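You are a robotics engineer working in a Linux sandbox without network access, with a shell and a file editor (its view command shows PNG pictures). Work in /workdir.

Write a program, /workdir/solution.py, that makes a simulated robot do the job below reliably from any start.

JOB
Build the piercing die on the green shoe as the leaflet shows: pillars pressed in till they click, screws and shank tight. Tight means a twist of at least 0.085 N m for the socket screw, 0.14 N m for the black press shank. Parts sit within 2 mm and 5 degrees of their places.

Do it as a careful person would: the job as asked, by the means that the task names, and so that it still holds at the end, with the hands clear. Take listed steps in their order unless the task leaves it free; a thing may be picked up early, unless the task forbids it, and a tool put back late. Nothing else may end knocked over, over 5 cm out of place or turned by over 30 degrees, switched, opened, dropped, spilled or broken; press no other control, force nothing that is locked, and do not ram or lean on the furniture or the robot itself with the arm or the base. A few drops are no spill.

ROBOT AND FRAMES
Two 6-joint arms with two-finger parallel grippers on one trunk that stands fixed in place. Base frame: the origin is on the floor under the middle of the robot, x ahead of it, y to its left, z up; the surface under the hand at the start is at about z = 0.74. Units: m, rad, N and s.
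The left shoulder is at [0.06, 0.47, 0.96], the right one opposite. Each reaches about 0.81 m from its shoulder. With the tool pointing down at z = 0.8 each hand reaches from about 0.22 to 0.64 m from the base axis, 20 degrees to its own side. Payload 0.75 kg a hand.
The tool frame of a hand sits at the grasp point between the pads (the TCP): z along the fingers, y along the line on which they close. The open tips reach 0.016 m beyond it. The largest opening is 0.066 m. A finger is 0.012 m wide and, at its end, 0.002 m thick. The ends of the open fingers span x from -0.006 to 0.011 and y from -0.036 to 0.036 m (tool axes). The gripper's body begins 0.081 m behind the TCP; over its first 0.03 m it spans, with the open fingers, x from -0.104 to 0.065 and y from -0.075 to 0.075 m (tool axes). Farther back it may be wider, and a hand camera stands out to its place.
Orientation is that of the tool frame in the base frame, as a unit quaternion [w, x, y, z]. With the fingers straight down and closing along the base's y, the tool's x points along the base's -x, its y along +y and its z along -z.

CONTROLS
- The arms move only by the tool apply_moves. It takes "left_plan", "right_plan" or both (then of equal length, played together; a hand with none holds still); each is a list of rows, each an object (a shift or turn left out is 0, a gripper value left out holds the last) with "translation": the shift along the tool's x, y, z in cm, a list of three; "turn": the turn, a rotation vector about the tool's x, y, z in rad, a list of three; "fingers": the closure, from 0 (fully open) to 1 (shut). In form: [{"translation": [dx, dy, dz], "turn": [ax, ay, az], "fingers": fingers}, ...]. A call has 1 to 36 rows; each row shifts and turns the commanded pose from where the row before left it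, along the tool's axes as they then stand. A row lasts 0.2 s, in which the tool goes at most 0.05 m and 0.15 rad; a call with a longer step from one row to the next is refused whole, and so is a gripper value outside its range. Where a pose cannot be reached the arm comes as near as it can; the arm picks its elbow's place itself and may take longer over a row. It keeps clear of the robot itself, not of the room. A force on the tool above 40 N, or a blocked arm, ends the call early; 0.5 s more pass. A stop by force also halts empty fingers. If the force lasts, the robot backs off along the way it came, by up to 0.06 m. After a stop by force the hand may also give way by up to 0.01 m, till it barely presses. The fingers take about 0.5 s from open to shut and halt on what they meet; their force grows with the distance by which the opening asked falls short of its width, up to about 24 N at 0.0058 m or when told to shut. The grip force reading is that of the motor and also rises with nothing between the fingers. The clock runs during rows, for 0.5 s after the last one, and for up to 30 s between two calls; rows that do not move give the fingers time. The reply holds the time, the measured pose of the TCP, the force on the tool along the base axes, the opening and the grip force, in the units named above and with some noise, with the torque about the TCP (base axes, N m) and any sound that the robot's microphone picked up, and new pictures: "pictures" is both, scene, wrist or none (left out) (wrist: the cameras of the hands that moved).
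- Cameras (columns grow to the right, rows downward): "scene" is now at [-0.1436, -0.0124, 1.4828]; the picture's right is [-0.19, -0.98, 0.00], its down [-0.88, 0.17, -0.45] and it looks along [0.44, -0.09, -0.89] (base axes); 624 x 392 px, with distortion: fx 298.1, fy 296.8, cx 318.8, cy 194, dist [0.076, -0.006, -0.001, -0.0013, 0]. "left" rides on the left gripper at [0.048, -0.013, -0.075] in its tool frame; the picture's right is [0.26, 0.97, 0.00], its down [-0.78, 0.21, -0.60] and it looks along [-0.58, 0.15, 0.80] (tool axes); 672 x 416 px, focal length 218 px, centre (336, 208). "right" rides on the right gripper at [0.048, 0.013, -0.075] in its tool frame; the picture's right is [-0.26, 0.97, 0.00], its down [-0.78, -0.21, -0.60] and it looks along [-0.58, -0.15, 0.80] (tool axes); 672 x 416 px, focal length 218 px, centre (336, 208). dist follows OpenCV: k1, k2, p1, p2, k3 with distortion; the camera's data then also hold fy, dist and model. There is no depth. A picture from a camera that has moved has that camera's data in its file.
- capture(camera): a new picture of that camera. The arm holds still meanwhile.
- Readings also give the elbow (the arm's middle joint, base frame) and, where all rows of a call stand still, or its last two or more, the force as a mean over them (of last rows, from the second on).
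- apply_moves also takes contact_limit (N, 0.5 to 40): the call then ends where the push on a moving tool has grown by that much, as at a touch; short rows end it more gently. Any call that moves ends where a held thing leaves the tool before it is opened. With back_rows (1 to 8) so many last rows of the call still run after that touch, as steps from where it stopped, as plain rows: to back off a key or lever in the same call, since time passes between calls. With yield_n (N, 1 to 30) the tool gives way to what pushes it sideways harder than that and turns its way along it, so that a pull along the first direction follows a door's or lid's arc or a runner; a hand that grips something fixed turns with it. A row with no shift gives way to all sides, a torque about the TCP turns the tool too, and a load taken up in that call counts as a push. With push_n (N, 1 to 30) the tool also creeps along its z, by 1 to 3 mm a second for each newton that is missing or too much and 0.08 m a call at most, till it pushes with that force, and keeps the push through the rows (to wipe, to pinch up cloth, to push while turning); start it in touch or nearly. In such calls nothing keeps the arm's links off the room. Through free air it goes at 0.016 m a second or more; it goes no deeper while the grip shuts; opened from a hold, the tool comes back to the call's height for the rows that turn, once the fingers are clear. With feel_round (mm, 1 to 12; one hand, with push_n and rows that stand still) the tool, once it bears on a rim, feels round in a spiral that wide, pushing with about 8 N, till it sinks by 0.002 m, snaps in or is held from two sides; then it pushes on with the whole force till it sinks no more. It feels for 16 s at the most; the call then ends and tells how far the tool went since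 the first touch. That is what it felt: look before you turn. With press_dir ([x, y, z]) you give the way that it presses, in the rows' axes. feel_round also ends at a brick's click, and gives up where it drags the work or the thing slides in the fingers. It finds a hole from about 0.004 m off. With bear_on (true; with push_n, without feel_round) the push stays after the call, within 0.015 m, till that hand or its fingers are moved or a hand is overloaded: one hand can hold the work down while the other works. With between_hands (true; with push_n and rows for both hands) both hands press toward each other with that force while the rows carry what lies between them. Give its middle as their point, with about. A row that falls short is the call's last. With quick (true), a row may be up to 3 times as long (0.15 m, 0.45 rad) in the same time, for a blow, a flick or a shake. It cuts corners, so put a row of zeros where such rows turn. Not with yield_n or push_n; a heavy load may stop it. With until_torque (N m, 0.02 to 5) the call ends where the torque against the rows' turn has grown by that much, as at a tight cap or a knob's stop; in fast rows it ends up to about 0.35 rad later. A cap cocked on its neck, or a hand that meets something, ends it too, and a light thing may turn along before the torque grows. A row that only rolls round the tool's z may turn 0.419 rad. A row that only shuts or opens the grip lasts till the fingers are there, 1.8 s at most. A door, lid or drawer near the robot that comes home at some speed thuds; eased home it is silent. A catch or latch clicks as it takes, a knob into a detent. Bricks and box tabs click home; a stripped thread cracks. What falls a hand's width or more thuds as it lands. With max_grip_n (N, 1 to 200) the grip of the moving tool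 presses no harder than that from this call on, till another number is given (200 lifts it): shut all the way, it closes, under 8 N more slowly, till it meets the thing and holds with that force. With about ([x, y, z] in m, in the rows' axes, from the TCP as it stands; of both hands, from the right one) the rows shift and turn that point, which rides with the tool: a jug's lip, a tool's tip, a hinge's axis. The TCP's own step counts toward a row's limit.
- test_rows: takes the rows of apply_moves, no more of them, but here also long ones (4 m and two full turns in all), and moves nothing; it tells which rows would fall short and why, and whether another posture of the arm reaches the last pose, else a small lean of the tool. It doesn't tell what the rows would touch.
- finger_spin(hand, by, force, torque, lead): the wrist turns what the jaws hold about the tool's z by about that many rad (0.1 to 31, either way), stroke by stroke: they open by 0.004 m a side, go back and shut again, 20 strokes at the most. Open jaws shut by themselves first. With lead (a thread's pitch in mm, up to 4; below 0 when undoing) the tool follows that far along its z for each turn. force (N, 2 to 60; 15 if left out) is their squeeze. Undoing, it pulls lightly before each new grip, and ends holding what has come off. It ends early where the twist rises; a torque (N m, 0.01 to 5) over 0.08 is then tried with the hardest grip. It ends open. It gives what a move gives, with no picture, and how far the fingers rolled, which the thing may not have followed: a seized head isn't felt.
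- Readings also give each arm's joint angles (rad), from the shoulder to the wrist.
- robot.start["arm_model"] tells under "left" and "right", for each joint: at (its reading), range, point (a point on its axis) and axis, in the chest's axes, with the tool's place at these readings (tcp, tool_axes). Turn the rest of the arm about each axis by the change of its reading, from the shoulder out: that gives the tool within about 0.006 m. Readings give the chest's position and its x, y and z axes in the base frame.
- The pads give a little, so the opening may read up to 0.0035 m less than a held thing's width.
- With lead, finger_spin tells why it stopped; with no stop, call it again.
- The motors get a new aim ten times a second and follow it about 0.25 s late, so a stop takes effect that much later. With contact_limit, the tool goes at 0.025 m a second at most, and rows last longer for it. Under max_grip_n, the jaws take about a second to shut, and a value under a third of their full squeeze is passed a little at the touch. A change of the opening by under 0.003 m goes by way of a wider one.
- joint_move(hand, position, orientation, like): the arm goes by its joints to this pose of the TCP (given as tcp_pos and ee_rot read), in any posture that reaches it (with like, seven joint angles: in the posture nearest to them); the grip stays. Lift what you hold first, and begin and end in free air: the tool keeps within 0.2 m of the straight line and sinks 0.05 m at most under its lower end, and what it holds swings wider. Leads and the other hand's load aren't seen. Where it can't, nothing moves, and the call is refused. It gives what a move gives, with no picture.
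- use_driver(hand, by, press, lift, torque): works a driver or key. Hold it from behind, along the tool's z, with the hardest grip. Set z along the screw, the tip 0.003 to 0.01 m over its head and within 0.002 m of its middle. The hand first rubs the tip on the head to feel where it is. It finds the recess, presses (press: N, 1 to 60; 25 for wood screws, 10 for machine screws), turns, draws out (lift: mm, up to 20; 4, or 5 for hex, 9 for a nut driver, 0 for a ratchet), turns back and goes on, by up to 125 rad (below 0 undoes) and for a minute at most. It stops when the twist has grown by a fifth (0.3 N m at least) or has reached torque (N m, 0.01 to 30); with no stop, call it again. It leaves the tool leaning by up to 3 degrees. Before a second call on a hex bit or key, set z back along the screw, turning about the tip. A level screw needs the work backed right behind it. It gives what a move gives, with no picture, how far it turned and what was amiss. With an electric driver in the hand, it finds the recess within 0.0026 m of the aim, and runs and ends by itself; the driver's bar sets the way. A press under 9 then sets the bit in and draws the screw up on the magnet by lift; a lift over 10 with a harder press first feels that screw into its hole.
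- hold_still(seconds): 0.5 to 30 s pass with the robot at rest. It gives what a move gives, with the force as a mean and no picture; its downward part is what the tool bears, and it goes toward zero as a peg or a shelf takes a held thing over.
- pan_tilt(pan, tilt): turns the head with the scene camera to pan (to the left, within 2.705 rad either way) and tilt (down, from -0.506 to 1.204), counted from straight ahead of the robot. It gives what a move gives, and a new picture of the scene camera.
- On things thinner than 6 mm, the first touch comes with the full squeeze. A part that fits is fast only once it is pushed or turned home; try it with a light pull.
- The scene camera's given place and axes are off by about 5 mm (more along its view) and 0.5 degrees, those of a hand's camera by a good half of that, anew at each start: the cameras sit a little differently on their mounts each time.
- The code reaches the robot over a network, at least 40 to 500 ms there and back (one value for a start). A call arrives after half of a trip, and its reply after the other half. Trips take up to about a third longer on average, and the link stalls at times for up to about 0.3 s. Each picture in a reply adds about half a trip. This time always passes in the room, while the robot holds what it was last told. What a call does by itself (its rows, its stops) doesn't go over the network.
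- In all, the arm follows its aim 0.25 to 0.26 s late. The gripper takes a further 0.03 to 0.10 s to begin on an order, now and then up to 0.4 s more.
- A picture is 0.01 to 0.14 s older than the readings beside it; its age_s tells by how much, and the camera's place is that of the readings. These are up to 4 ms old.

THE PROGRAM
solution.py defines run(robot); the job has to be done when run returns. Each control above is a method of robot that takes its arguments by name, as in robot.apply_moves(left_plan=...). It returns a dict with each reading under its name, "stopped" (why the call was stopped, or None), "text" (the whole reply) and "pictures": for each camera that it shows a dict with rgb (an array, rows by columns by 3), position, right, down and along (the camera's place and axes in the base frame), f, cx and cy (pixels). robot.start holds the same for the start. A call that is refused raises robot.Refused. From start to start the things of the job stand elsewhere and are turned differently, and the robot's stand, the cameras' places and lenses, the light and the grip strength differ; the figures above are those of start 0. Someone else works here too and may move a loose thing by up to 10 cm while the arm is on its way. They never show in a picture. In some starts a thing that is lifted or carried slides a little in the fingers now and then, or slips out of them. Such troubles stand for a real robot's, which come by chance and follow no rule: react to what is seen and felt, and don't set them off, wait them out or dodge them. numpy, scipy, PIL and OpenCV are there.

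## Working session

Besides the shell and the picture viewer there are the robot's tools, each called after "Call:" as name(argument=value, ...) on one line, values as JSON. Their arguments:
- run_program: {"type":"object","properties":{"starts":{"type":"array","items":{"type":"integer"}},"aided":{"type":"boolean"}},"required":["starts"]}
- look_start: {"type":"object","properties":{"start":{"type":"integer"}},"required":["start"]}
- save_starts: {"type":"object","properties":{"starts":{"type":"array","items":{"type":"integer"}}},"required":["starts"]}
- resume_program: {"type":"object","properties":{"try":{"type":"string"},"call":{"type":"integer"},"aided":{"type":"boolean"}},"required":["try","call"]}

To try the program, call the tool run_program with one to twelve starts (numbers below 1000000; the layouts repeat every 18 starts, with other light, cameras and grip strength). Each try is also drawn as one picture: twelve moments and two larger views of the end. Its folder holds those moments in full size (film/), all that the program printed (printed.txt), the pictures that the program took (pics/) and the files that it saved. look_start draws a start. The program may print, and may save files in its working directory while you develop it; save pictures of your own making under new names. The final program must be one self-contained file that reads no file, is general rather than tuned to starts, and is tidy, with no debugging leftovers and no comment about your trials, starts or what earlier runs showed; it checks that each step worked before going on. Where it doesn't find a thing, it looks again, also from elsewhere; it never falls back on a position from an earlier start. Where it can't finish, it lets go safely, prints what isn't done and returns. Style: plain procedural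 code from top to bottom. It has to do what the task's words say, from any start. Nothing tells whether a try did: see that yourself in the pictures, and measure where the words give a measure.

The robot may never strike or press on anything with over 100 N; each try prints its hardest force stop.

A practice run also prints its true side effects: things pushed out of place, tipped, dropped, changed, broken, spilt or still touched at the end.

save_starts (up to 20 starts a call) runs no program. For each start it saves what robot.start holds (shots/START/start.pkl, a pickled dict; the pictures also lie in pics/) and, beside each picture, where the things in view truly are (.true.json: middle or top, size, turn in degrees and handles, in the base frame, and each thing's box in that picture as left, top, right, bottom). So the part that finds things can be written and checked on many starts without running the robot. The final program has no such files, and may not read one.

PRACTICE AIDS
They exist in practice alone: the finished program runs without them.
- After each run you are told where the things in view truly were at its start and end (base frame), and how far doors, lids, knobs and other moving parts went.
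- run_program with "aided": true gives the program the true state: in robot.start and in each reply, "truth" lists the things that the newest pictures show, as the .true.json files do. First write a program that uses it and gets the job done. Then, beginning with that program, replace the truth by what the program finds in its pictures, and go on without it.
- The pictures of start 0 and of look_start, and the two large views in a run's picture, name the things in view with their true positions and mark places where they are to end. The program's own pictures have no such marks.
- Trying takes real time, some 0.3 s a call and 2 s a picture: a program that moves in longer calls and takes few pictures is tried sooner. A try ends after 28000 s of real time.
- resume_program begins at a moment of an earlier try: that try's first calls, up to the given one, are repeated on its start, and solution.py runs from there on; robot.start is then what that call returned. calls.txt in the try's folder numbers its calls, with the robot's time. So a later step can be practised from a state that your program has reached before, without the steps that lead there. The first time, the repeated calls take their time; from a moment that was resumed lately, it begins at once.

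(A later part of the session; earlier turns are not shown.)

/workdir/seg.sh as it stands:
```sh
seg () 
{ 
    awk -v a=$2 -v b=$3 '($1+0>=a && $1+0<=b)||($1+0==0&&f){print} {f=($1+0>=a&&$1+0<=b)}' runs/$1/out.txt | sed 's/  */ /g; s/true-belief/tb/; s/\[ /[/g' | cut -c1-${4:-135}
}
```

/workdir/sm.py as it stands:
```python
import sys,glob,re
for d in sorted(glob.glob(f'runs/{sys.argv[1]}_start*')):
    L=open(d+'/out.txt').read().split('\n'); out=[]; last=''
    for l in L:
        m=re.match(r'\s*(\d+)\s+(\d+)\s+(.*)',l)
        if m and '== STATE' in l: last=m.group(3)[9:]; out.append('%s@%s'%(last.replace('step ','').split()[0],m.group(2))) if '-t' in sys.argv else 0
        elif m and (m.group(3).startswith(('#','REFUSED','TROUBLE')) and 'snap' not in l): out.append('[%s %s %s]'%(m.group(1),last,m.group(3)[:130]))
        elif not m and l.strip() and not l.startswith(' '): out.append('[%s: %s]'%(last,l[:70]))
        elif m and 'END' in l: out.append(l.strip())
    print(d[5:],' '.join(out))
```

Call:
run_program(starts=[54,55,59,62,66,70], aided=true)

```text
start 54: the program crashed; ended at 0 s after 0 calls; force stops 0; side effects: none; picture: runs/032_start54/film.png
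truly, at the start (base frame, m): bright die plate middle [0.31, 0.206, 0.765], turned -78.0 degrees; black stripper plate middle [0.408, 0.226, 0.765], turned -78.0 degrees; red die spring middle [0.262, 0.067, 0.763], turned 1.0 degrees; red die spring middle [0.317, -0.069, 0.763], turned 70.0 degrees; piercing punch middle [0.526, 0.295, 0.777], turned -108.0 degrees; piercing punch middle [0.515, 0.26, 0.777], turned -108.0 degrees; piercing punch middle [0.504, 0.226, 0.777], turned -108.0 degrees; piercing punch middle [0.493, 0.192, 0.777], turned -108.0 degrees; grey punch plate middle [0.261, -0.299, 0.765], turned -79.0 degrees; blue pressure plate middle [0.349, -0.282, 0.765], turned -79.0 degrees; guide pillar middle [0.557, 0.39, 0.819], turned -108.0 degrees; socket screw middle [0.489, -0.151, 0.757], turned 145.0 degrees; guide pillar middle [0.54, 0.337, 0.819], turned -108.0 degrees; black press shank middle [0.553, -0.076, 0.765], turned 129.0 degrees; plate rest middle [0.359, 0.216, 0.75], turned -78.0 degrees; drilled block middle [0.526, 0.295, 0.76], turned -108.0 degrees
truly, at the end (base frame, m): bright die plate middle [0.31, 0.206, 0.765], turned -78.0 degrees; black stripper plate middle [0.408, 0.226, 0.765], turned -78.0 degrees; red die spring middle [0.262, 0.067, 0.763], turned 1.0 degrees; red die spring middle [0.317, -0.069, 0.763], turned 70.0 degrees; piercing punch middle [0.526, 0.295, 0.777], turned -108.0 degrees; piercing punch middle [0.515, 0.26, 0.777], turned -108.0 degrees; piercing punch middle [0.504, 0.226, 0.777], turned -108.0 degrees; piercing punch middle [0.493, 0.192, 0.777], turned -108.0 degrees; grey punch plate middle [0.261, -0.299, 0.765], turned -79.0 degrees; blue pressure plate middle [0.349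, -0.282, 0.765], turned -79.0 degrees; guide pillar middle [0.557, 0.39, 0.819], turned -108.0 degrees; socket screw middle [0.489, -0.151, 0.757], turned 145.0 degrees; guide pillar middle [0.54, 0.337, 0.819], turned -108.0 degrees; black press shank middle [0.553, -0.076, 0.765], turned 129.0 degrees; plate rest middle [0.359, 0.216, 0.75], turned -78.0 degrees; drilled block middle [0.526, 0.295, 0.76], turned -108.0 degrees
Traceback (most recent call last):
  File "solution.py", line 1, in <module>
    import harness
ModuleNotFoundError: No module named 'harness'

start 55: the program crashed; ended at 0 s after 0 calls; force stops 0; side effects: none; picture: runs/032_start55/film.png
truly, at the start (base frame, m): bright die plate middle [0.311, 0.238, 0.765], turned -71.0 degrees; black stripper plate middle [0.406, 0.271, 0.765], turned -71.0 degrees; red die spring middle [0.612, 0.039, 0.763], turned 58.0 degrees; red die spring middle [0.318, 0.11, 0.763], turned 152.0 degrees; piercing punch middle [0.569, 0.271, 0.777], turned -75.0 degrees; piercing punch middle [0.578, 0.236, 0.777], turned -75.0 degrees; piercing punch middle [0.587, 0.201, 0.777], turned -75.0 degrees; grey punch plate middle [0.316, -0.304, 0.765], turned -78.0 degrees; blue pressure plate middle [0.404, -0.285, 0.765], turned -78.0 degrees; guide pillar middle [0.543, 0.367, 0.819], turned -75.0 degrees; socket screw middle [0.328, -0.07, 0.757], turned -177.0 degrees; guide pillar middle [0.557, 0.314, 0.819], turned -75.0 degrees; socket screw middle [0.47, 0.152, 0.757], turned 99.0 degrees; black press shank middle [0.298, -0.16, 0.765], turned -83.0 degrees; plate rest middle [0.358, 0.254, 0.75], turned -71.0 degrees; green die shoe middle [0.499, 0.0, 0.762], turned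 -90.0 degrees
truly, at the end (base frame, m): bright die plate middle [0.311, 0.238, 0.765], turned -71.0 degrees; black stripper plate middle [0.406, 0.271, 0.765], turned -71.0 degrees; red die spring middle [0.612, 0.039, 0.763], turned 58.0 degrees; red die spring middle [0.318, 0.11, 0.763], turned 152.0 degrees; piercing punch middle [0.569, 0.271, 0.777], turned -75.0 degrees; piercing punch middle [0.578, 0.236, 0.777], turned -75.0 degrees; piercing punch middle [0.587, 0.201, 0.777], turned -75.0 degrees; grey punch plate middle [0.316, -0.304, 0.765], turned -78.0 degrees; blue pressure plate middle [0.404, -0.285, 0.765], turned -78.0 degrees; guide pillar middle [0.543, 0.367, 0.819], turned -75.0 degrees; socket screw middle [0.328, -0.07, 0.757], turned -177.0 degrees; guide pillar middle [0.557, 0.314, 0.819], turned -75.0 degrees; socket screw middle [0.47, 0.152, 0.757], turned 99.0 degrees; black press shank middle [0.298, -0.16, 0.765], turned -83.0 degrees; plate rest middle [0.358, 0.254, 0.75], turned -71.0 degrees; green die shoe middle [0.499, 0.0, 0.762], turned -90.0 degrees
Traceback (most recent call last):
  File "solution.py", line 1, in <module>
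    import harness
ModuleNotFoundError: No module named 'harness'

start 59: the program crashed; ended at 0 s after 0 calls; force stops 0; side effects: none; picture: runs/032_start59/film.png
truly, at the start (base frame, m): bright die plate middle [0.368, 0.226, 0.765], turned -117.0 degrees; black stripper plate middle [0.457, 0.181, 0.765], turned -117.0 degrees; red die spring middle [0.317, -0.245, 0.763], turned 165.0 degrees; red die spring middle [0.402, -0.109, 0.763], turned -48.0 degrees; piercing punch middle [0.605, 0.261, 0.777], turned -62.0 degrees; piercing punch middle [0.622, 0.229, 0.777], turned -62.0 degrees; piercing punch middle [0.639, 0.197, 0.777], turned -62.0 degrees; piercing punch middle [0.656, 0.165, 0.777], turned -62.0 degrees; grey punch plate middle [0.404, -0.266, 0.765], turned -103.0 degrees; blue pressure plate middle [0.491, -0.287, 0.765], turned -103.0 degrees; guide pillar middle [0.559, 0.349, 0.819], turned -62.0 degrees; guide pillar middle [0.584, 0.301, 0.819], turned -62.0 degrees; black press shank middle [0.701, -0.324, 0.765], turned -41.0 degrees; plate rest middle [0.413, 0.204, 0.75], turned -117.0 degrees; drilled block middle [0.605, 0.261, 0.76], turned -62.0 degrees; green die shoe middle [0.549, -0.05, 0.762], turned -90.0 degrees
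truly, at the end (base frame, m): bright die plate middle [0.368, 0.226, 0.765], turned -117.0 degrees; black stripper plate middle [0.457, 0.181, 0.765], turned -117.0 degrees; red die spring middle [0.317, -0.245, 0.763], turned 165.0 degrees; red die spring middle [0.402, -0.109, 0.763], turned -48.0 degrees; piercing punch middle [0.605, 0.261, 0.777], turned -62.0 degrees; piercing punch middle [0.622, 0.229, 0.777], turned -62.0 degrees; piercing punch middle [0.639, 0.197, 0.777], turned -62.0 degrees; piercing punch middle [0.656, 0.165, 0.777], turned -62.0 degrees; grey punch plate middle [0.404, -0.266, 0.765], turned -103.0 degrees; blue pressure plate middle [0.491, -0.287, 0.765], turned -103.0 degrees; guide pillar middle [0.559, 0.349, 0.819], turned -62.0 degrees; guide pillar middle [0.584, 0.301, 0.819], turned -62.0 degrees; black press shank middle [0.701, -0.324, 0.765], turned -41.0 degrees; plate rest middle [0.413, 0.204, 0.75], turned -117.0 degrees; drilled block middle [0.605, 0.261, 0.76], turned -62.0 degrees; green die shoe middle [0.549, -0.05, 0.762], turned -90.0 degrees
Traceback (most recent call last):
  File "solution.py", line 1, in <module>
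    import harness
ModuleNotFoundError: No module named 'harness'

start 62: the program crashed; ended at 0 s after 0 calls; force stops 0; side effects: none; picture: runs/032_start62/film.png
truly, at the start (base frame, m): bright die plate middle [0.427, 0.349, 0.765], turned -88.0 degrees; black stripper plate middle [0.527, 0.352, 0.765], turned -88.0 degrees; red die spring middle [0.645, 0.208, 0.763], turned 176.0 degrees; red die spring middle [0.389, 0.022, 0.763], turned -70.0 degrees; piercing punch middle [0.634, 0.403, 0.777], turned -106.0 degrees; piercing punch middle [0.624, 0.369, 0.777], turned -106.0 degrees; piercing punch middle [0.614, 0.334, 0.777], turned -106.0 degrees; piercing punch middle [0.604, 0.3, 0.777], turned -106.0 degrees; grey punch plate middle [0.414, -0.165, 0.765], turned -90.0 degrees; blue pressure plate middle [0.504, -0.165, 0.765], turned -90.0 degrees; guide pillar middle [0.661, 0.5, 0.819], turned -106.0 degrees; socket screw middle [0.34, -0.163, 0.757], turned -137.0 degrees; guide pillar middle [0.646, 0.447, 0.819], turned -106.0 degrees; socket screw middle [0.633, 0.067, 0.757], turned -98.0 degrees; black press shank middle [0.56, -0.128, 0.765], turned 102.0 degrees; plate rest middle [0.459, -0.165, 0.75], turned -90.0 degrees
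truly, at the end (base frame, m): bright die plate middle [0.427, 0.349, 0.765], turned -88.0 degrees; black stripper plate middle [0.527, 0.352, 0.765], turned -88.0 degrees; red die spring middle [0.645, 0.208, 0.763], turned 176.0 degrees; red die spring middle [0.389, 0.022, 0.763], turned -70.0 degrees; piercing punch middle [0.634, 0.403, 0.777], turned -106.0 degrees; piercing punch middle [0.624, 0.369, 0.777], turned -106.0 degrees; piercing punch middle [0.614, 0.334, 0.777], turned -106.0 degrees; piercing punch middle [0.604, 0.3, 0.777], turned -106.0 degrees; grey punch plate middle [0.414, -0.165, 0.765], turned -90.0 degrees; blue pressure plate middle [0.504, -0.165, 0.765], turned -90.0 degrees; guide pillar middle [0.661, 0.5, 0.819], turned -106.0 degrees; socket screw middle [0.34, -0.163, 0.757], turned -137.0 degrees; guide pillar middle [0.646, 0.447, 0.819], turned -106.0 degrees; socket screw middle [0.633, 0.067, 0.757], turned -98.0 degrees; black press shank middle [0.56, -0.128, 0.765], turned 102.0 degrees; plate rest middle [0.459, -0.165, 0.75], turned -90.0 degrees
Traceback (most recent call last):
  File "solution.py", line 1, in <module>
    import harness
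ModuleNotFoundError: No module named 'harness'

start 66: the program crashed; ended at 0 s after 0 calls; force stops 0; side effects: none; picture: runs/032_start66/film.png
truly, at the start (base frame, m): bright die plate middle [0.262, 0.246, 0.765], turned -70.0 degrees; black stripper plate middle [0.356, 0.28, 0.765], turned -70.0 degrees; red die spring middle [0.438, 0.308, 0.763], turned 1.0 degrees; red die spring middle [0.322, 0.008, 0.763], turned -60.0 degrees; piercing punch middle [0.542, 0.264, 0.777], turned -99.0 degrees; piercing punch middle [0.536, 0.229, 0.777], turned -99.0 degrees; piercing punch middle [0.531, 0.193, 0.777], turned -99.0 degrees; piercing punch middle [0.525, 0.157, 0.777], turned -99.0 degrees; grey punch plate middle [0.273, -0.252, 0.765], turned -88.0 degrees; blue pressure plate middle [0.363, -0.249, 0.765], turned -88.0 degrees; guide pillar middle [0.557, 0.363, 0.819], turned -99.0 degrees; socket screw middle [0.482, -0.238, 0.757], turned 26.0 degrees; guide pillar middle [0.549, 0.309, 0.819], turned -99.0 degrees; socket screw middle [0.463, -0.162, 0.757], turned 167.0 degrees; black press shank middle [0.595, -0.158, 0.753], turned -77.0 degrees; green die shoe middle [0.449, 0.0, 0.762], turned -90.0 degrees
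truly, at the end (base frame, m): bright die plate middle [0.262, 0.246, 0.765], turned -70.0 degrees; black stripper plate middle [0.356, 0.28, 0.765], turned -70.0 degrees; red die spring middle [0.438, 0.308, 0.763], turned 1.0 degrees; red die spring middle [0.322, 0.008, 0.763], turned -60.0 degrees; piercing punch middle [0.542, 0.264, 0.777], turned -99.0 degrees; piercing punch middle [0.536, 0.229, 0.777], turned -99.0 degrees; piercing punch middle [0.531, 0.193, 0.777], turned -99.0 degrees; piercing punch middle [0.525, 0.157, 0.777], turned -99.0 degrees; grey punch plate middle [0.273, -0.252, 0.765], turned -88.0 degrees; blue pressure plate middle [0.363, -0.249, 0.765], turned -88.0 degrees; guide pillar middle [0.557, 0.363, 0.819], turned -99.0 degrees; socket screw middle [0.482, -0.238, 0.757], turned 26.0 degrees; guide pillar middle [0.549, 0.309, 0.819], turned -99.0 degrees; socket screw middle [0.463, -0.162, 0.757], turned 167.0 degrees; black press shank middle [0.595, -0.158, 0.753], turned -77.0 degrees; green die shoe middle [0.449, 0.0, 0.762], turned -90.0 degrees
Traceback (most recent call last):
  File "solution.py", line 1, in <module>
    import harness
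ModuleNotFoundError: No module named 'harness'

start 70: the program crashed; ended at 0 s after 0 calls; force stops 0; side effects: none; picture: runs/032_start70/film.png
truly, at the start (base frame, m): bright die plate middle [0.383, 0.251, 0.765], turned -112.0 degrees; black stripper plate middle [0.476, 0.213, 0.765], turned -112.0 degrees; red die spring middle [0.652, -0.018, 0.763], turned -121.0 degrees; red die spring middle [0.429, 0.013, 0.763], turned 99.0 degrees; piercing punch middle [0.6, 0.312, 0.777], turned -102.0 degrees; piercing punch middle [0.593, 0.277, 0.777], turned -102.0 degrees; piercing punch middle [0.585, 0.242, 0.777], turned -102.0 degrees; piercing punch middle [0.577, 0.207, 0.777], turned -102.0 degrees; grey punch plate middle [0.429, -0.264, 0.765], turned -99.0 degrees; blue pressure plate middle [0.517, -0.279, 0.765], turned -99.0 degrees; guide pillar middle [0.622, 0.41, 0.819], turned -102.0 degrees; socket screw middle [0.344, -0.133, 0.757], turned -105.0 degrees; guide pillar middle [0.61, 0.356, 0.819], turned -102.0 degrees; socket screw middle [0.381, -0.011, 0.757], turned -138.0 degrees; black press shank middle [0.323, -0.191, 0.765], turned -126.0 degrees; plate rest middle [0.43, 0.232, 0.75], turned -112.0 degrees
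truly, at the end (base frame, m): bright die plate middle [0.383, 0.251, 0.765], turned -112.0 degrees; black stripper plate middle [0.476, 0.213, 0.765], turned -112.0 degrees; red die spring middle [0.652, -0.018, 0.763], turned -121.0 degrees; red die spring middle [0.429, 0.013, 0.763], turned 99.0 degrees; piercing punch middle [0.6, 0.312, 0.777], turned -102.0 degrees; piercing punch middle [0.593, 0.277, 0.777], turned -102.0 degrees; piercing punch middle [0.585, 0.242, 0.777], turned -102.0 degrees; piercing punch middle [0.577, 0.207, 0.777], turned -102.0 degrees; grey punch plate middle [0.429, -0.264, 0.765], turned -99.0 degrees; blue pressure plate middle [0.517, -0.279, 0.765], turned -99.0 degrees; guide pillar middle [0.622, 0.41, 0.819], turned -102.0 degrees; socket screw middle [0.344, -0.133, 0.757], turned -105.0 degrees; guide pillar middle [0.61, 0.356, 0.819], turned -102.0 degrees; socket screw middle [0.381, -0.011, 0.757], turned -138.0 degrees; black press shank middle [0.323, -0.191, 0.765], turned -126.0 degrees; plate rest middle [0.43, 0.232, 0.75], turned -112.0 degrees
Traceback (most recent call last):
  File "solution.py", line 1, in <module>
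    import harness
ModuleNotFoundError: No module named 'harness'
```

```bash
cd /workdir; cat runs/031_start39/solution.py; cp runs/031_start39/solution.py stub.py; cp stub.py solution.py; python -c "import harness"
```

```text
import sys; sys.path.insert(0,'/workdir')
import harness
def run(robot): harness.go(robot)
```

Call:
run_program(starts=[54,55,59,62,66,70], aided=true)

```text
start 54: the program ran to its end; ended at 1048 s after 457 calls; force stops 0; side effects: pd shoe was pushed out of place; pd screw0 is still touched; picture: runs/033_start54/film.png
truly, at the start (base frame, m): bright die plate middle [0.31, 0.206, 0.765], turned -78.0 degrees; black stripper plate middle [0.408, 0.226, 0.765], turned -78.0 degrees; red die spring middle [0.262, 0.067, 0.763], turned 1.0 degrees; red die spring middle [0.317, -0.069, 0.763], turned 70.0 degrees; piercing punch middle [0.526, 0.295, 0.777], turned -108.0 degrees; piercing punch middle [0.515, 0.26, 0.777], turned -108.0 degrees; piercing punch middle [0.504, 0.226, 0.777], turned -108.0 degrees; piercing punch middle [0.493, 0.192, 0.777], turned -108.0 degrees; grey punch plate middle [0.261, -0.299, 0.765], turned -79.0 degrees; blue pressure plate middle [0.349, -0.282, 0.765], turned -79.0 degrees; guide pillar middle [0.557, 0.39, 0.819], turned -108.0 degrees; socket screw middle [0.489, -0.151, 0.757], turned 145.0 degrees; guide pillar middle [0.54, 0.337, 0.819], turned -108.0 degrees; black press shank middle [0.553, -0.076, 0.765], turned 129.0 degrees; plate rest middle [0.359, 0.216, 0.75], turned -78.0 degrees; drilled block middle [0.526, 0.295, 0.76], turned -108.0 degrees
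truly, at the end (base frame, m): bright die plate middle [0.353, 0.001, 0.767], turned -94.0 degrees; black stripper plate middle [0.353, 0.002, 0.778], turned -94.0 degrees; red die spring middle [0.44, 0.449, 0.763], turned 54.0 degrees; piercing punch middle [0.493, 0.192, 0.777], turned -108.0 degrees; grey punch plate middle [0.261, -0.299, 0.765], turned -79.0 degrees; blue pressure plate middle [0.349, -0.282, 0.765], turned -79.0 degrees; guide pillar middle [0.557, 0.39, 0.819], turned -108.0 degrees; socket screw middle [0.328, -0.057, 0.82], turned 155.0 degrees; guide pillar middle [0.54, 0.337, 0.819], turned -108.0 degrees; socket screw middle [0.377, 0.057, 0.772], turned 90.0 degrees; black press shank middle [0.553, -0.076, 0.765], turned 129.0 degrees; green die shoe middle [0.353, 0.001, 0.762], turned -94.0 degrees; plate rest middle [0.305, -0.291, 0.75], turned -79.0 degrees; plate rest middle [0.359, 0.216, 0.75], turned -78.0 degrees; drilled block middle [0.46, -0.313, 0.771], turned -100.0 degrees; orange hex key middle [0.446, -0.389, 0.809], turned -100.0 degrees

start 55: the program ran to its end; ended at 1406 s after 463 calls; force stops 0; side effects: pd shoe was pushed out of place; picture: runs/033_start55/film.png
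truly, at the start (base frame, m): bright die plate middle [0.311, 0.238, 0.765], turned -71.0 degrees; black stripper plate middle [0.406, 0.271, 0.765], turned -71.0 degrees; red die spring middle [0.612, 0.039, 0.763], turned 58.0 degrees; red die spring middle [0.318, 0.11, 0.763], turned 152.0 degrees; piercing punch middle [0.569, 0.271, 0.777], turned -75.0 degrees; piercing punch middle [0.578, 0.236, 0.777], turned -75.0 degrees; piercing punch middle [0.587, 0.201, 0.777], turned -75.0 degrees; grey punch plate middle [0.316, -0.304, 0.765], turned -78.0 degrees; blue pressure plate middle [0.404, -0.285, 0.765], turned -78.0 degrees; guide pillar middle [0.543, 0.367, 0.819], turned -75.0 degrees; socket screw middle [0.328, -0.07, 0.757], turned -177.0 degrees; guide pillar middle [0.557, 0.314, 0.819], turned -75.0 degrees; socket screw middle [0.47, 0.152, 0.757], turned 99.0 degrees; black press shank middle [0.298, -0.16, 0.765], turned -83.0 degrees; plate rest middle [0.358, 0.254, 0.75], turned -71.0 degrees; green die shoe middle [0.499, 0.0, 0.762], turned -90.0 degrees
truly, at the end (base frame, m): bright die plate middle [0.353, 0.002, 0.767], turned -94.0 degrees; black stripper plate middle [0.353, 0.002, 0.778], turned -94.0 degrees; red die spring middle [0.612, 0.039, 0.763], turned 58.0 degrees; red die spring middle [0.358, 0.085, 0.789], turned 144.0 degrees; piercing punch middle [0.568, 0.271, 0.777], turned -75.0 degrees; piercing punch middle [0.578, 0.236, 0.777], turned -75.0 degrees; piercing punch middle [0.587, 0.201, 0.777], turned -75.0 degrees; piercing punch middle [0.596, 0.167, 0.777], turned -75.0 degrees; grey punch plate middle [0.316, -0.304, 0.765], turned -78.0 degrees; blue pressure plate middle [0.404, -0.285,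 0.765], turned -78.0 degrees; guide pillar middle [0.348, -0.081, 0.8], turned -94.0 degrees; guide pillar middle [0.359, 0.085, 0.8], turned -109.0 degrees; black press shank middle [0.298, -0.16, 0.765], turned -83.0 degrees; green die shoe middle [0.353, 0.002, 0.762], turned -94.0 degrees; drilled block middle [0.568, 0.271, 0.76], turned -75.0 degrees; plate rest middle [0.358, 0.254, 0.75], turned -71.0 degrees

start 59: the program ran to its end; ended at 1846 s after 750 calls; force stops 2, the hardest at 40 N; side effects: none; picture: runs/033_start59/film.png
truly, at the start (base frame, m): bright die plate middle [0.368, 0.226, 0.765], turned -117.0 degrees; black stripper plate middle [0.457, 0.181, 0.765], turned -117.0 degrees; red die spring middle [0.317, -0.245, 0.763], turned 165.0 degrees; red die spring middle [0.402, -0.109, 0.763], turned -48.0 degrees; piercing punch middle [0.605, 0.261, 0.777], turned -62.0 degrees; piercing punch middle [0.622, 0.229, 0.777], turned -62.0 degrees; piercing punch middle [0.639, 0.197, 0.777], turned -62.0 degrees; piercing punch middle [0.656, 0.165, 0.777], turned -62.0 degrees; grey punch plate middle [0.404, -0.266, 0.765], turned -103.0 degrees; blue pressure plate middle [0.491, -0.287, 0.765], turned -103.0 degrees; guide pillar middle [0.559, 0.349, 0.819], turned -62.0 degrees; guide pillar middle [0.584, 0.301, 0.819], turned -62.0 degrees; black press shank middle [0.701, -0.324, 0.765], turned -41.0 degrees; plate rest middle [0.413, 0.204, 0.75], turned -117.0 degrees; drilled block middle [0.605, 0.261, 0.76], turned -62.0 degrees; green die shoe middle [0.549, -0.05, 0.762], turned -90.0 degrees
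truly, at the end (base frame, m): bright die plate middle [0.533, -0.031, 0.767], turned -90.0 degrees; black stripper plate middle [0.533, -0.031, 0.778], turned -90.0 degrees; red die spring middle [0.533, -0.113, 0.789], turned -177.0 degrees; red die spring middle [0.532, 0.052, 0.789], turned 52.0 degrees; piercing punch middle [0.533, -0.047, 0.805], turned -98.0 degrees; piercing punch middle [0.533, -0.08, 0.805], turned -100.0 degrees; piercing punch middle [0.533, -0.014, 0.805], turned -98.0 degrees; piercing punch middle [0.532, 0.018, 0.805], turned -122.0 degrees; grey punch plate middle [0.533, -0.031, 0.817], turned -90.0 degrees; blue pressure plate middle [0.533, -0.031, 0.837], turned -90.0 degrees; guide pillar middle [0.532, 0.052, 0.8], turned -104.0 degrees; socket screw middle [0.554, 0.026, 0.772], turned 42.0 degrees; guide pillar middle [0.534, -0.114, 0.8], turned -172.0 degrees; black press shank middle [0.533, -0.031, 0.858], turned -23.0 degrees; plate rest middle [0.447, -0.276, 0.75], turned -103.0 degrees; orange hex key middle [0.614, -0.39, 0.809], turned -90.0 degrees

start 62: the program ran to its end; ended at 1816 s after 722 calls; force stops 0; side effects: pd shoe was pushed out of place; picture: runs/033_start62/film.png
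truly, at the start (base frame, m): bright die plate middle [0.427, 0.349, 0.765], turned -88.0 degrees; black stripper plate middle [0.527, 0.352, 0.765], turned -88.0 degrees; red die spring middle [0.645, 0.208, 0.763], turned 176.0 degrees; red die spring middle [0.389, 0.022, 0.763], turned -70.0 degrees; piercing punch middle [0.634, 0.403, 0.777], turned -106.0 degrees; piercing punch middle [0.624, 0.369, 0.777], turned -106.0 degrees; piercing punch middle [0.614, 0.334, 0.777], turned -106.0 degrees; piercing punch middle [0.604, 0.3, 0.777], turned -106.0 degrees; grey punch plate middle [0.414, -0.165, 0.765], turned -90.0 degrees; blue pressure plate middle [0.504, -0.165, 0.765], turned -90.0 degrees; guide pillar middle [0.661, 0.5, 0.819], turned -106.0 degrees; socket screw middle [0.34, -0.163, 0.757], turned -137.0 degrees; guide pillar middle [0.646, 0.447, 0.819], turned -106.0 degrees; socket screw middle [0.633, 0.067, 0.757], turned -98.0 degrees; black press shank middle [0.56, -0.128, 0.765], turned 102.0 degrees; plate rest middle [0.459, -0.165, 0.75], turned -90.0 degrees
truly, at the end (base frame, m): bright die plate middle [0.35, 0.072, 0.767], turned -89.0 degrees; black stripper plate middle [0.35, 0.072, 0.778], turned -89.0 degrees; red die spring middle [0.35, -0.011, 0.789], turned 110.0 degrees; red die spring middle [0.349, 0.156, 0.789], turned -93.0 degrees; grey punch plate middle [0.35, 0.072, 0.817], turned -90.0 degrees; blue pressure plate middle [0.35, 0.072, 0.837], turned -90.0 degrees; guide pillar middle [0.35, 0.155, 0.8], turned 158.0 degrees; guide pillar middle [0.351, -0.011, 0.8], turned 168.0 degrees; black press shank middle [0.347, 0.098, 0.855], turned -177.0 degrees; plate rest middle [0.477, 0.351, 0.75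], turned -88.0 degrees

start 66: the program ran to its end; ended at 1145 s after 490 calls; force stops 0; side effects: pd shoe was pushed out of place; picture: runs/033_start66/film.png
truly, at the start (base frame, m): bright die plate middle [0.262, 0.246, 0.765], turned -70.0 degrees; black stripper plate middle [0.356, 0.28, 0.765], turned -70.0 degrees; red die spring middle [0.438, 0.308, 0.763], turned 1.0 degrees; red die spring middle [0.322, 0.008, 0.763], turned -60.0 degrees; piercing punch middle [0.542, 0.264, 0.777], turned -99.0 degrees; piercing punch middle [0.536, 0.229, 0.777], turned -99.0 degrees; piercing punch middle [0.531, 0.193, 0.777], turned -99.0 degrees; piercing punch middle [0.525, 0.157, 0.777], turned -99.0 degrees; grey punch plate middle [0.273, -0.252, 0.765], turned -88.0 degrees; blue pressure plate middle [0.363, -0.249, 0.765], turned -88.0 degrees; guide pillar middle [0.557, 0.363, 0.819], turned -99.0 degrees; socket screw middle [0.482, -0.238, 0.757], turned 26.0 degrees; guide pillar middle [0.549, 0.309, 0.819], turned -99.0 degrees; socket screw middle [0.463, -0.162, 0.757], turned 167.0 degrees; black press shank middle [0.595, -0.158, 0.753], turned -77.0 degrees; green die shoe middle [0.449, 0.0, 0.762], turned -90.0 degrees
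truly, at the end (base frame, m): bright die plate middle [0.348, 0.0, 0.767], turned -92.0 degrees; black stripper plate middle [0.347, 0.0, 0.778], turned -92.0 degrees; red die spring middle [0.438, 0.308, 0.763], turned 1.0 degrees; red die spring middle [0.439, 0.45, 0.763], turned -3.0 degrees; piercing punch middle [0.542, 0.264, 0.777], turned -99.0 degrees; piercing punch middle [0.536, 0.229, 0.777], turned -99.0 degrees; piercing punch middle [0.531, 0.193, 0.777], turned -99.0 degrees; piercing punch middle [0.525, 0.157, 0.777], turned -99.0 degrees; grey punch plate middle [0.273, -0.252, 0.765], turned -88.0 degrees; blue pressure plate middle [0.363, -0.249, 0.765], turned -88.0 degrees; guide pillar middle [0.574, 0.369, 0.789], turned 79.0 degrees; guide pillar middle [0.549, 0.309, 0.819], turned -99.0 degrees; socket screw middle [0.37, 0.056, 0.772], turned 144.0 degrees; black press shank middle [0.595, -0.158, 0.753], turned -77.0 degrees; plate rest middle [0.309, 0.263, 0.75], turned -70.0 degrees; plate rest middle [0.318, -0.25, 0.75], turned -88.0 degrees

start 70: the program ran to its end; ended at 854 s after 307 calls; force stops 4, the hardest at 40 N; side effects: pd shoe was pushed out of place; pd die is still touched; picture: runs/033_start70/film.png
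truly, at the start (base frame, m): bright die plate middle [0.383, 0.251, 0.765], turned -112.0 degrees; black stripper plate middle [0.476, 0.213, 0.765], turned -112.0 degrees; red die spring middle [0.652, -0.018, 0.763], turned -121.0 degrees; red die spring middle [0.429, 0.013, 0.763], turned 99.0 degrees; piercing punch middle [0.6, 0.312, 0.777], turned -102.0 degrees; piercing punch middle [0.593, 0.277, 0.777], turned -102.0 degrees; piercing punch middle [0.585, 0.242, 0.777], turned -102.0 degrees; piercing punch middle [0.577, 0.207, 0.777], turned -102.0 degrees; grey punch plate middle [0.429, -0.264, 0.765], turned -99.0 degrees; blue pressure plate middle [0.517, -0.279, 0.765], turned -99.0 degrees; guide pillar middle [0.622, 0.41, 0.819], turned -102.0 degrees; socket screw middle [0.344, -0.133, 0.757], turned -105.0 degrees; guide pillar middle [0.61, 0.356, 0.819], turned -102.0 degrees; socket screw middle [0.381, -0.011, 0.757], turned -138.0 degrees; black press shank middle [0.323, -0.191, 0.765], turned -126.0 degrees; plate rest middle [0.43, 0.232, 0.75], turned -112.0 degrees
truly, at the end (base frame, m): bright die plate middle [0.347, 0.002, 0.79], turned -89.0 degrees; black stripper plate middle [0.441, 0.081, 0.745], turned -98.0 degrees; red die spring middle [0.652, -0.018, 0.763], turned -121.0 degrees; red die spring middle [0.439, 0.447, 0.763], turned -145.0 degrees; piercing punch middle [0.6, 0.312, 0.777], turned -102.0 degrees; piercing punch middle [0.593, 0.277, 0.777], turned -102.0 degrees; piercing punch middle [0.585, 0.242, 0.777], turned -102.0 degrees; piercing punch middle [0.577, 0.207, 0.777], turned -102.0 degrees; grey punch plate middle [0.429, -0.264, 0.765], turned -99.0 degrees; blue pressure plate middle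 [0.517, -0.279, 0.765], turned -99.0 degrees; guide pillar middle [0.622, 0.41, 0.819], turned -102.0 degrees; socket screw middle [0.364, -0.43, 0.757], turned -148.0 degrees; guide pillar middle [0.61, 0.356, 0.819], turned -102.0 degrees; black press shank middle [0.323, -0.191, 0.765], turned -126.0 degrees; green die shoe middle [0.35, -0.006, 0.762], turned -90.0 degrees; plate rest middle [0.43, 0.232, 0.75], turned -112.0 degrees
```

```bash
cd /workdir; python sm.py 033 -t | cut -c1-1100; . seg.sh; grep -n "STATE" runs/033_start59/out.txt | tail -4
```

```text
033_start54 mapped@122 0@312 1@368 2@412 [222 step 2 screw # apply_moves stopped in row 2 (left hand): the held thing left the tool; the commanded pose is now the measured one []] [239 step 2 screw # apply_moves stopped in row 1 (left hand): the held thing left the tool; the commanded pose is now the measured one []] 3@628 [step 3 screw: screw 2 does not go in] [step 3 screw: screw 2 does not go in] [step 3 screw: Traceback (most recent call last):] [step 3 screw: SystemExit: step too long] 457 1048  END cpu 123
033_start55 mapped@126 0@343 1@406 2@453 3@622 4@788 5@868 6@924 7@986 [step 7 spring: no hand can get at spring 2] [step 7 spring: no hand can get at spring 2] [step 7 spring: no hand can get at spring 2] [step 7 spring: no hand can get at spring 2] [step 7 spring: Traceback (most recent call last):] [step 7 spring: SystemExit: step too long] 463 1406  END cpu 155
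033_start59 mapped@122 0@270 1@326 2@372 [219 step 2 screw # apply_moves stopped in row 2 (left hand): the held thing left the tool; the commanded pose is now the measured one []] 3@619 4@820 5@894 6@945 7@1024 8@1091 9@1132 10@1217 11@1274 12@1370 13@1425 14@1475 end@1619 [689 end # apply_moves stopped in row 8 (right hand): the force on the tool passed its limit at 40 N (the readings are from after the []] [711 end # apply_moves stopped in row 7 (right hand): the force on the tool passed its limit at 40 N (the readings are from after the []] [end: The die is built.] 750 1846  END cpu 188
033_start62 mapped@114 0@242 [step 0 die plate: no hand can get at die plate] 1@406 2@452 3@599 [283 step 3 screw # apply_moves stopped in row 2 (left hand): the held thing left the tool; the commanded pose is now the measured one []] [300 step 3 screw # apply_moves stopped in row 1 (left hand): the held thing left the tool; the commanded pose is now the measured one []] 4@778 5@836 6@883 7@938 8@990 9@1053 10@1126 11@1177 12@1231 13@1280 14@1393 [step 14 shank: shank is not seen where it was put] [step 14 shank: not seen: shank] [step 14 shank: not seen: shank] [step 14 shank: Traceback (most recent call last):] [step 14 shank: SystemExit: step too long] 722 1816  END cpu 213
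033_start66 mapped@116 0@246 1@297 2@338 [216 step 2 screw # apply_moves stopped in row 2 (left hand): the held thing left the tool; the commanded pose is now the measured one []] 3@568 4@718 [step 4 pillar: pillar 1 does not go in] [step 4 pillar: pillar 1 is not seen where it was put] [step 4 pillar: Traceback (most recent call last):] [step 4 pillar: SystemExit: step too long] 490 1145  END cpu 111
033_start70 mapped@120 0@373 1@432 [156 step 1 stripper # apply_moves stopped in row 15 (left hand): the held thing left the tool; the commanded pose is now the measured one []] [step 1 stripper: stripper slipped out of the fingers] [198 step 1 stripper # apply_moves stopped in row 6 (right hand): the force on the tool passed its limit at 40 N (the readings are from after the []] [202 step 1 stripper # apply_moves stopped in row 6 (right hand): the force on the tool passed its limit at 40 N (the readings are from after the []] [step 1 stripper: stripper does not come free] [238 step 1 stripper # apply_moves stopped in row 3 (right hand): the force on the tool passed its limit at 40 N (the readings are from after the []] [270 step 1 stripper # apply_moves stopped in row 3 (right hand): the force on the tool passed its limit at 40 N (the readings are from after the []] [step 1 stripper: Traceback (most recent call last):] [step 1 stripper: SystemExit: step too long] 307  854  END cpu 90
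453: 567 1370  == STATE step 12 punch
478: 592 1425  == STATE step 13 blue plate
499: 614 1475  == STATE step 14 shank
545: 678 1619  == STATE end
```

View /workdir/runs/033_start59/film.png

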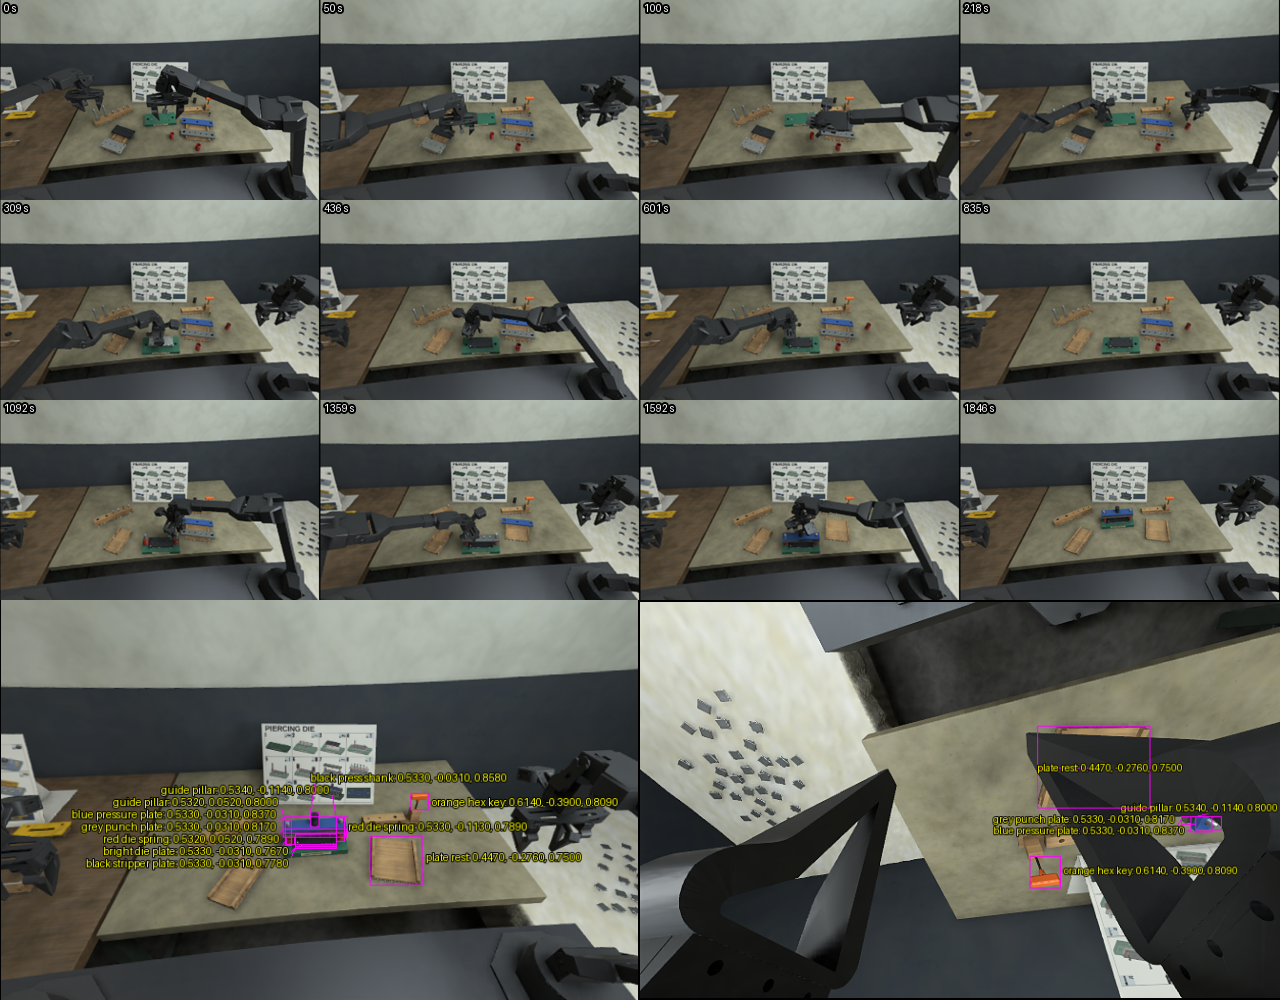

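```bash
cd /workdir; . seg.sh; seg 033_start59 614 750 125 | grep -v "= dip" | cut -c1-120
```

```text
 614 1475 fit die s0.86 n199 [0.3 0.1 -0.2 -0.1 -0. -0.1] tb [-2.4 3.5 11. ] z[0.74, 0.784] tilt 0 yaw -94.0
 614 1475 fit blue plate s0.93 n224 [0.2 -0.4 0.2 0.2 -0.2 0. ] tb [-2. 3.9 -0.2] z[0.832, 0.842] tilt 0 yaw -94.0
 614 1475 = off_seat 0.2
 614 1475 == STATE step 14 shank
 614 1475 bring shank [0. 0. 92.5] 8.0
 614 1475 pick_up shank right c6.4 lean 45
 617 1489 fit shank s0.61 n117 [0.1 0.3 -1.1 0. -0. 0. ] tb [0.5 9. 1.5] z[0.74, 0.789] tilt 0 yaw -41.0
 618 1491 = settle 1.6
 622 1498 = settle 2.4
 623 1500 draw_out right [700.5 -333. 738.7]
 624 1502 = move [260.7 366.2 15.8] tilt 0.3 F[14. 7. -9.] tz0.25 o23.9
 625 1503 held shank 0.70 0.73 0.73 [0.1 -1.8 -0.2 -0.1 -0.9 -0.1] tb [-0.4 9.5 1.3] z[0.757, 0.807] tilt 0 yaw -41.0
 625 1503 set_down right [0. 0. 100.5] True
 628 1511 held shank 0.62 0.74 0.74 [-0.1 0. 0.9 -0.3 -2.5 0. ] tb [-2.7 4.9 -0.1] z[0.861, 0.911] tilt 1 yaw -28.0
 628 1511 fit die s0.83 n375 [0.7 -1.1 0.2 0. 0. 0. ] tb [-2.7 3.4 11. ] z[0.74, 0.784] tilt 0 yaw -94.0
 628 1511 feed right [356.4 -44.5 840.5] 1.0
 631 1516 = trim [0.3 -0.4 105.9] tilt 0.2 F[-2. -1. -2.] tz-0.13 o23.9
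 633 1522 = stir 2.0 2.5 [0.6 0.7 98.4] tilt 0.8 F[-1. 5. 6.] tz-0.19 o23.9
 634 1523 = feed -2.0
 638 1530 fit die s0.81 n483 [0.2 0.4 0.4 -0. -0. -0.2] tb [-3.4 4.5 11. ] z[0.74, 0.784] tilt 0 yaw -94.0
 638 1530 fit shank s0.71 n106 [0.1 -0.2 -2.1 0.1 -0.9 -0. ] tb [-2.3 4.2 -0.2] z[0.838, 0.888] tilt 0 yaw -28.0
 638 1530 = off_seat 5.9
 638 1530 screw_down shank [0. 0. 92.5] 8.0
 642 1544 fit die s0.78 n612 [-0.9 -0.2 0.1 -0.1 0. 0.1] tb [-3.6 4.2 11. ] z[0.74, 0.784] tilt 0 yaw -94.0
 643 1546 = centre_on 7.0 [-0.1 -0.3 138.4] tilt 0.6 F[2. 2. 6.] tz0.06 o33.3
 644 1551 roll 2.58 [1.8 -0.4 131.5] tilt 0.9 F[-5. -6. 0.] tz0.04 o24.2 
 645 1556 roll -2.59 [1.6 0.3 130.5] tilt 0.6 F[3. 3. 2.] tz-0.01 o32.9 [(0.837, 31.0)]
 646 1557 = centre_on 5.3 [-0.8 -0.2 130.7] tilt 0.5 F[-6. -7. 0.] tz0.04 o32.9
 647 1561 roll 2.58 [-1. 0.3 129.3] tilt 0.4 F[-1. -4. 0.] tz0.03 o24.1 
 648 1566 roll -2.59 [-1.3 -0.7 127.1] tilt 0.5 F[-3. -5. -2.] tz0.00 o32.8 [(0.835, 95.0)]
 652 1570 = centre_on 3.7 [0.2 -0.2 130.9] tilt 0.4 F[-9. -13. -2.] tz0.00 o32.8
 653 1574 roll 2.58 [-0.3 -0. 129.3] tilt 0.3 F[5. 7. 5.] tz0.05 o24.2 
 654 1579 roll -2.60 [0.1 0. 128. ] tilt 0.2 F[-5. -7. -1.] tz0.02 o32.9 [(0.834, 158.0)]
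 658 1583 = centre_on 2.0 [-0.2 0.4 129.5] tilt 0.3 F[-3. -4. 0.] tz-0.03 o32.9
 659 1587 roll 2.57 [-2.1 -0.4 128.7] tilt 0.4 F[3. 5. 1.] tz0.39 o24.6 
 660 1592 roll -2.60 [-1.8 0.2 128.6] tilt 0.2 F[-6. -8. -1.] tz-0.02 o33.1 [(0.833, -28.0)]
 664 1596 = centre_on 0.4 [0.4 -0.2 129.1] tilt 0.5 F[-1. -3. 0.] tz0.04 o33.1
 665 1600 roll 0.25 [-0.3 -0.1 129. ] tilt 0.3 F[2. 2. 2.] tz0.37 o23.9 
 666 1603 roll -2.60 [-0.2 -0. 128.1] tilt 0.3 F[1. 2. 1.] tz0.01 o33.1 [(0.833, -28.0)]
 670 1607 = centre_on [0. 0.2 128.1] tilt 0.3 F[4. 4. 2.] tz0.05 o33.1
 670 1607 tighten right shank 280.0
 672 1610 roll -2.40 [-0.4 0.5 127.9] tilt 0.2 F[-1. -3. 0.] tz0.22 o24.0 
 673 1611 roll -2.21 [-0.4 1. 127.7] tilt 0.2 F[-4. -6. -1.] tz0.47 o24.0 
 674 1612 roll -2.01 [-0.3 1. 127.4] tilt 0.2 F[2. 2. 4.] tz0.25 o23.8 
 675 1614 roll -1.82 [-0.1 1.4 127.2] tilt 0.2 F[3. 2. 3.] tz0.44 o24.2 
 675 1614 = tighten True
 678 1619 = screw_down True
 678 1619 == STATE end
 678 1619 let_go
 678 1619 push_back [551.3 -56.5 740. ]
 684 1643 = settle 1.9
 688 1657 slide_die [0.2 0. 0. ] 10.0
 689 1659 # apply_moves stopped in row 8 (right hand): the force on the tool passed its limit at 40 N (the readings are 
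 697 1676 fit die s0.76 n798 [3.6 1.7 0.6 -0.1 -0.1 1.3] tb [0.3 5.3 11. ] z[0.74, 0.784] tilt 0 yaw -93.0
 697 1676 fit die s0.75 n959 [0.1 -0.3 0.8 -0.1 0. -0.4] tb [-3.3 3.6 11. ] z[0.74, 0.784] tilt 0 yaw -93.0
 710 1725 slide_die [0.2 0. 0. ] 10.0
 711 1728 # apply_moves stopped in row 7 (right hand): the force on the tool passed its limit at 40 N (the readings are 
 719 1743 fit die s0.77 n845 [3.9 2. 0.7 -0.1 -0. 1.5] tb [1.6 5.9 11. ] z[0.74, 0.784] tilt 0 yaw -91.0
 719 1743 fit die s0.76 n953 [0.2 -0.4 0.8 -0.1 0. -0.1] tb [-2.3 3.8 11. ] z[0.74, 0.784] tilt 0 yaw -91.0
 728 1778 = settle 1.9
 733 1794 slide_die [0.2 0. 0. ] 10.0
 746 1826 fit die s0.80 n885 [-0.3 2.9 0.2 -0.1 -0. 2. ] tb [-2.4 8.9 11. ] z[0.74, 0.784] tilt 0 yaw -90.0
 746 1826 fit die s0.78 n1016 [0.6 0.3 0.4 -0.1 0.1 0. ] tb [-2.1 6. 11. ] z[0.74, 0.784] tilt 0 yaw -90.0
The die is built.
 750 1846 END cpu 188
```

```bash
cd /workdir; . seg.sh; seg 033_start54 178 262 125 | cut -c1-110
```

```text
 178 487 = centre_on 4.2 [-57.8 20.7 49.7] tilt 1.0 F[-4. 6. 2.] tz0.00 o17.8
 179 492 roll 2.59 [-57.7 20.8 49.4] tilt 1.0 F[-5. 6. -0.] tz0.03 o8.0 
 180 497 roll -2.59 [-57.7 20.2 49.2] tilt 1.0 F[1. -3. 1.] tz-0.08 o18.0 
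 182 499 = centre_on 3.4 [-57.1 21.1 48.9] tilt 0.7 F[2. -2. 0.] tz0.03 o18.0
 183 503 roll 2.59 [-57.6 20.5 48.2] tilt 1.0 F[-4. 6. 1.] tz0.04 o8.5 
 184 508 roll -2.59 [-58.9 20. 47.7] tilt 1.2 F[1. -3. 0.] tz-0.04 o18.5 
 186 510 = centre_on 2.5 [-57. 21.4 45.5] tilt 0.3 F[-1. -0. -0.] tz0.03 o18.5
 187 514 roll 2.60 [-57.2 21.8 44.9] tilt 0.6 F[1. -0. 0.] tz0.00 o8.6 
 188 518 roll -2.59 [-54.8 24.4 47.6] tilt 0.2 F[3. -5. -0.] tz0.05 o17.8 
 189 519 = centre_on 1.7 [-57.1 20.3 47.6] tilt 1.1 F[2. -2. -1.] tz0.02 o17.8
 190 523 roll 2.59 [-57.6 20.7 47.3] tilt 1.1 F[8. -9. 2.] tz0.03 o7.8 
 191 527 roll -2.59 [-59.1 19.2 46.9] tilt 1.5 F[0. -2. -1.] tz-0.06 o18.0 
 195 531 = centre_on 0.9 [-57.5 20. 46.7] tilt 1.1 F[2. -3. -0.] tz0.04 o18.0
 196 535 roll 2.59 [-57.8 20.4 46. ] tilt 1.0 F[1. 0. -0.] tz0.05 o8.7 
 197 539 roll -2.59 [-58.7 19.8 45.5] tilt 1.2 F[4. -4. 0.] tz-0.01 o18.7 
 201 543 = centre_on 0.0 [-57.6 20.5 46.2] tilt 1.0 F[0. -1. -0.] tz-0.01 o18.7
 202 547 roll 2.49 [-57.6 20.6 45.7] tilt 0.9 F[-4. 5. -0.] tz0.00 o7.8 
 203 552 roll -2.58 [-57.5 20.7 46.4] tilt 0.9 F[2. -3. 0.] tz-0.02 o17.9 
 204 553 = centre_on [-57.3 21. 44.8] tilt 0.7 F[6. -8. -0.] tz-0.01 o17.9
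 204 553 tighten left screw 1 240.0
 206 555 roll -2.37 [-57.2 20.6 44.6] tilt 0.7 F[-3. 5. 0.] tz0.03 o8.9 
 207 556 roll -2.15 [-57.2 20.6 44.5] tilt 0.8 F[2. -4. 1.] tz0.01 o8.9 
 208 557 roll -1.93 [-57.2 20.5 44.5] tilt 0.8 F[3. -3. 2.] tz0.01 o8.9 
 209 558 roll -1.71 [-57.2 20.3 44.6] tilt 0.8 F[-4. 6. 0.] tz0.05 o8.9 
 210 559 roll -1.49 [-57.2 20.2 44.5] tilt 0.8 F[2. -1. 0.] tz0.02 o8.9 
 211 560 roll -1.27 [-57.3 20.2 44.5] tilt 0.9 F[-4. 4. -0.] tz0.05 o8.9 
 212 561 roll -1.06 [-57.4 20.2 44.5] tilt 0.9 F[5. -7. 2.] tz0.07 o8.9 
 213 562 roll -0.85 [-57.5 20.1 44.5] tilt 0.9 F[-1. 1. 0.] tz0.18 o8.9 
 214 564 roll -0.63 [-57.6 19.9 44.5] tilt 0.9 F[-7. 8. -1.] tz0.13 o9.0 
 215 565 roll -0.42 [-58.1 19.8 44.3] tilt 1.0 F[-1. 1. -0.] tz0.15 o9.0 
 216 566 roll -0.20 [-58.2 19.9 44.3] tilt 1.0 F[-3. 3. 0.] tz0.12 o8.9 
 217 567 roll 0.01 [-58.3 19.9 44.3] tilt 1.1 F[1. -2. -0.] tz0.10 o8.5 
 218 568 roll 0.23 [-58.6 19.9 44.2] tilt 1.1 F[1. -1. 0.] tz0.15 o8.5 
 219 570 roll 0.43 [-59.1 20. 44.3] tilt 1.1 F[3. -2. 3.] tz0.23 o8.8 
 220 571 roll 0.64 [-60. 20.2 44.5] tilt 1.2 F[2. -1. 3.] tz0.23 o8.8 
 221 572 roll 0.85 [-61.1 21.1 44.4] tilt 1.3 F[3. -1. 2.] tz0.15 o8.3 
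 222 573 # apply_moves stopped in row 2 (left hand): the held thing left the tool; the commanded pose is now t
 222 573 roll 1.05 [-65.1 24.3 44.2] tilt 1.7 F[-1. 1. 0.] tz-0.04 o0.1 
 222 573 = holds NO 0.1
 222 573 = tighten False
 222 573 = holds NO 0.1
 228 588 fit die s0.71 n353 [-0.4 -0.2 0.3 0.1 -0. 0.1] tb [4.4 1.1 11. ] z[0.74, 0.784] tilt 0 yaw -94.0
 233 594 = centre_on [-56.6 21.1 44.4] tilt 0.3 F[-5. 6. 1.] tz-0.02 o18.1
 233 594 tighten left screw 1 240.0
 235 597 roll -2.39 [-55.9 20.7 44.3] tilt 0.3 F[-12. 15. 2.] tz0.04 o8.8 
 236 598 roll -2.17 [-55.2 20.1 44.1] tilt 0.3 F[-7. 8. 3.] tz0.04 o8.8 
 237 599 roll -1.96 [-54.6 19.4 44.3] tilt 0.2 F[-8. 9. 3.] tz0.05 o8.4 
 238 600 roll -1.74 [-51.1 16.6 44.3] tilt 0.4 F[-1. 0. 3.] tz0.06 o0.1 
 238 600 = holds NO 0.1
 238 600 = tighten False
 238 600 = holds NO 0.1
 239 601 # apply_moves stopped in row 1 (left hand): the held thing left the tool; the commanded pose is now t
 244 611 fit die s0.71 n350 [0.2 0.6 0.3 0.1 -0. -0. ] tb [4.8 2.3 11. ] z[0.74, 0.784] tilt 0 yaw -94.0
 249 618 = centre_on [-57.3 21.1 43.8] tilt 0.0 F[-6. 9. 1.] tz-0.02 o18.0
 249 618 tighten left screw 1 240.0
 251 620 roll -2.37 [-57.2 20.8 43.8] tilt 0.1 F[0. 0. 2.] tz0.12 o9.1 
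 252 621 roll -2.16 [-57.2 20.8 43.8] tilt 0.1 F[-0. 0. 2.] tz0.12 o8.9 
 253 622 roll -1.95 [-57. 20.6 43.8] tilt 0.1 F[-6. 8. 2.] tz0.15 o8.4 
 254 623 roll -1.74 [-56.6 20.5 43.9] tilt 0.0 F[-5. 7. 2.] tz0.16 o9.0 
 254 623 = tighten True
 257 628 = screw_down True
 257 628 == STATE step 3 screw
 257 628 bring screw 2 [57. -21. 15.] 6.0
 257 628 pick_up screw 2 right c0.0 lean 0
```

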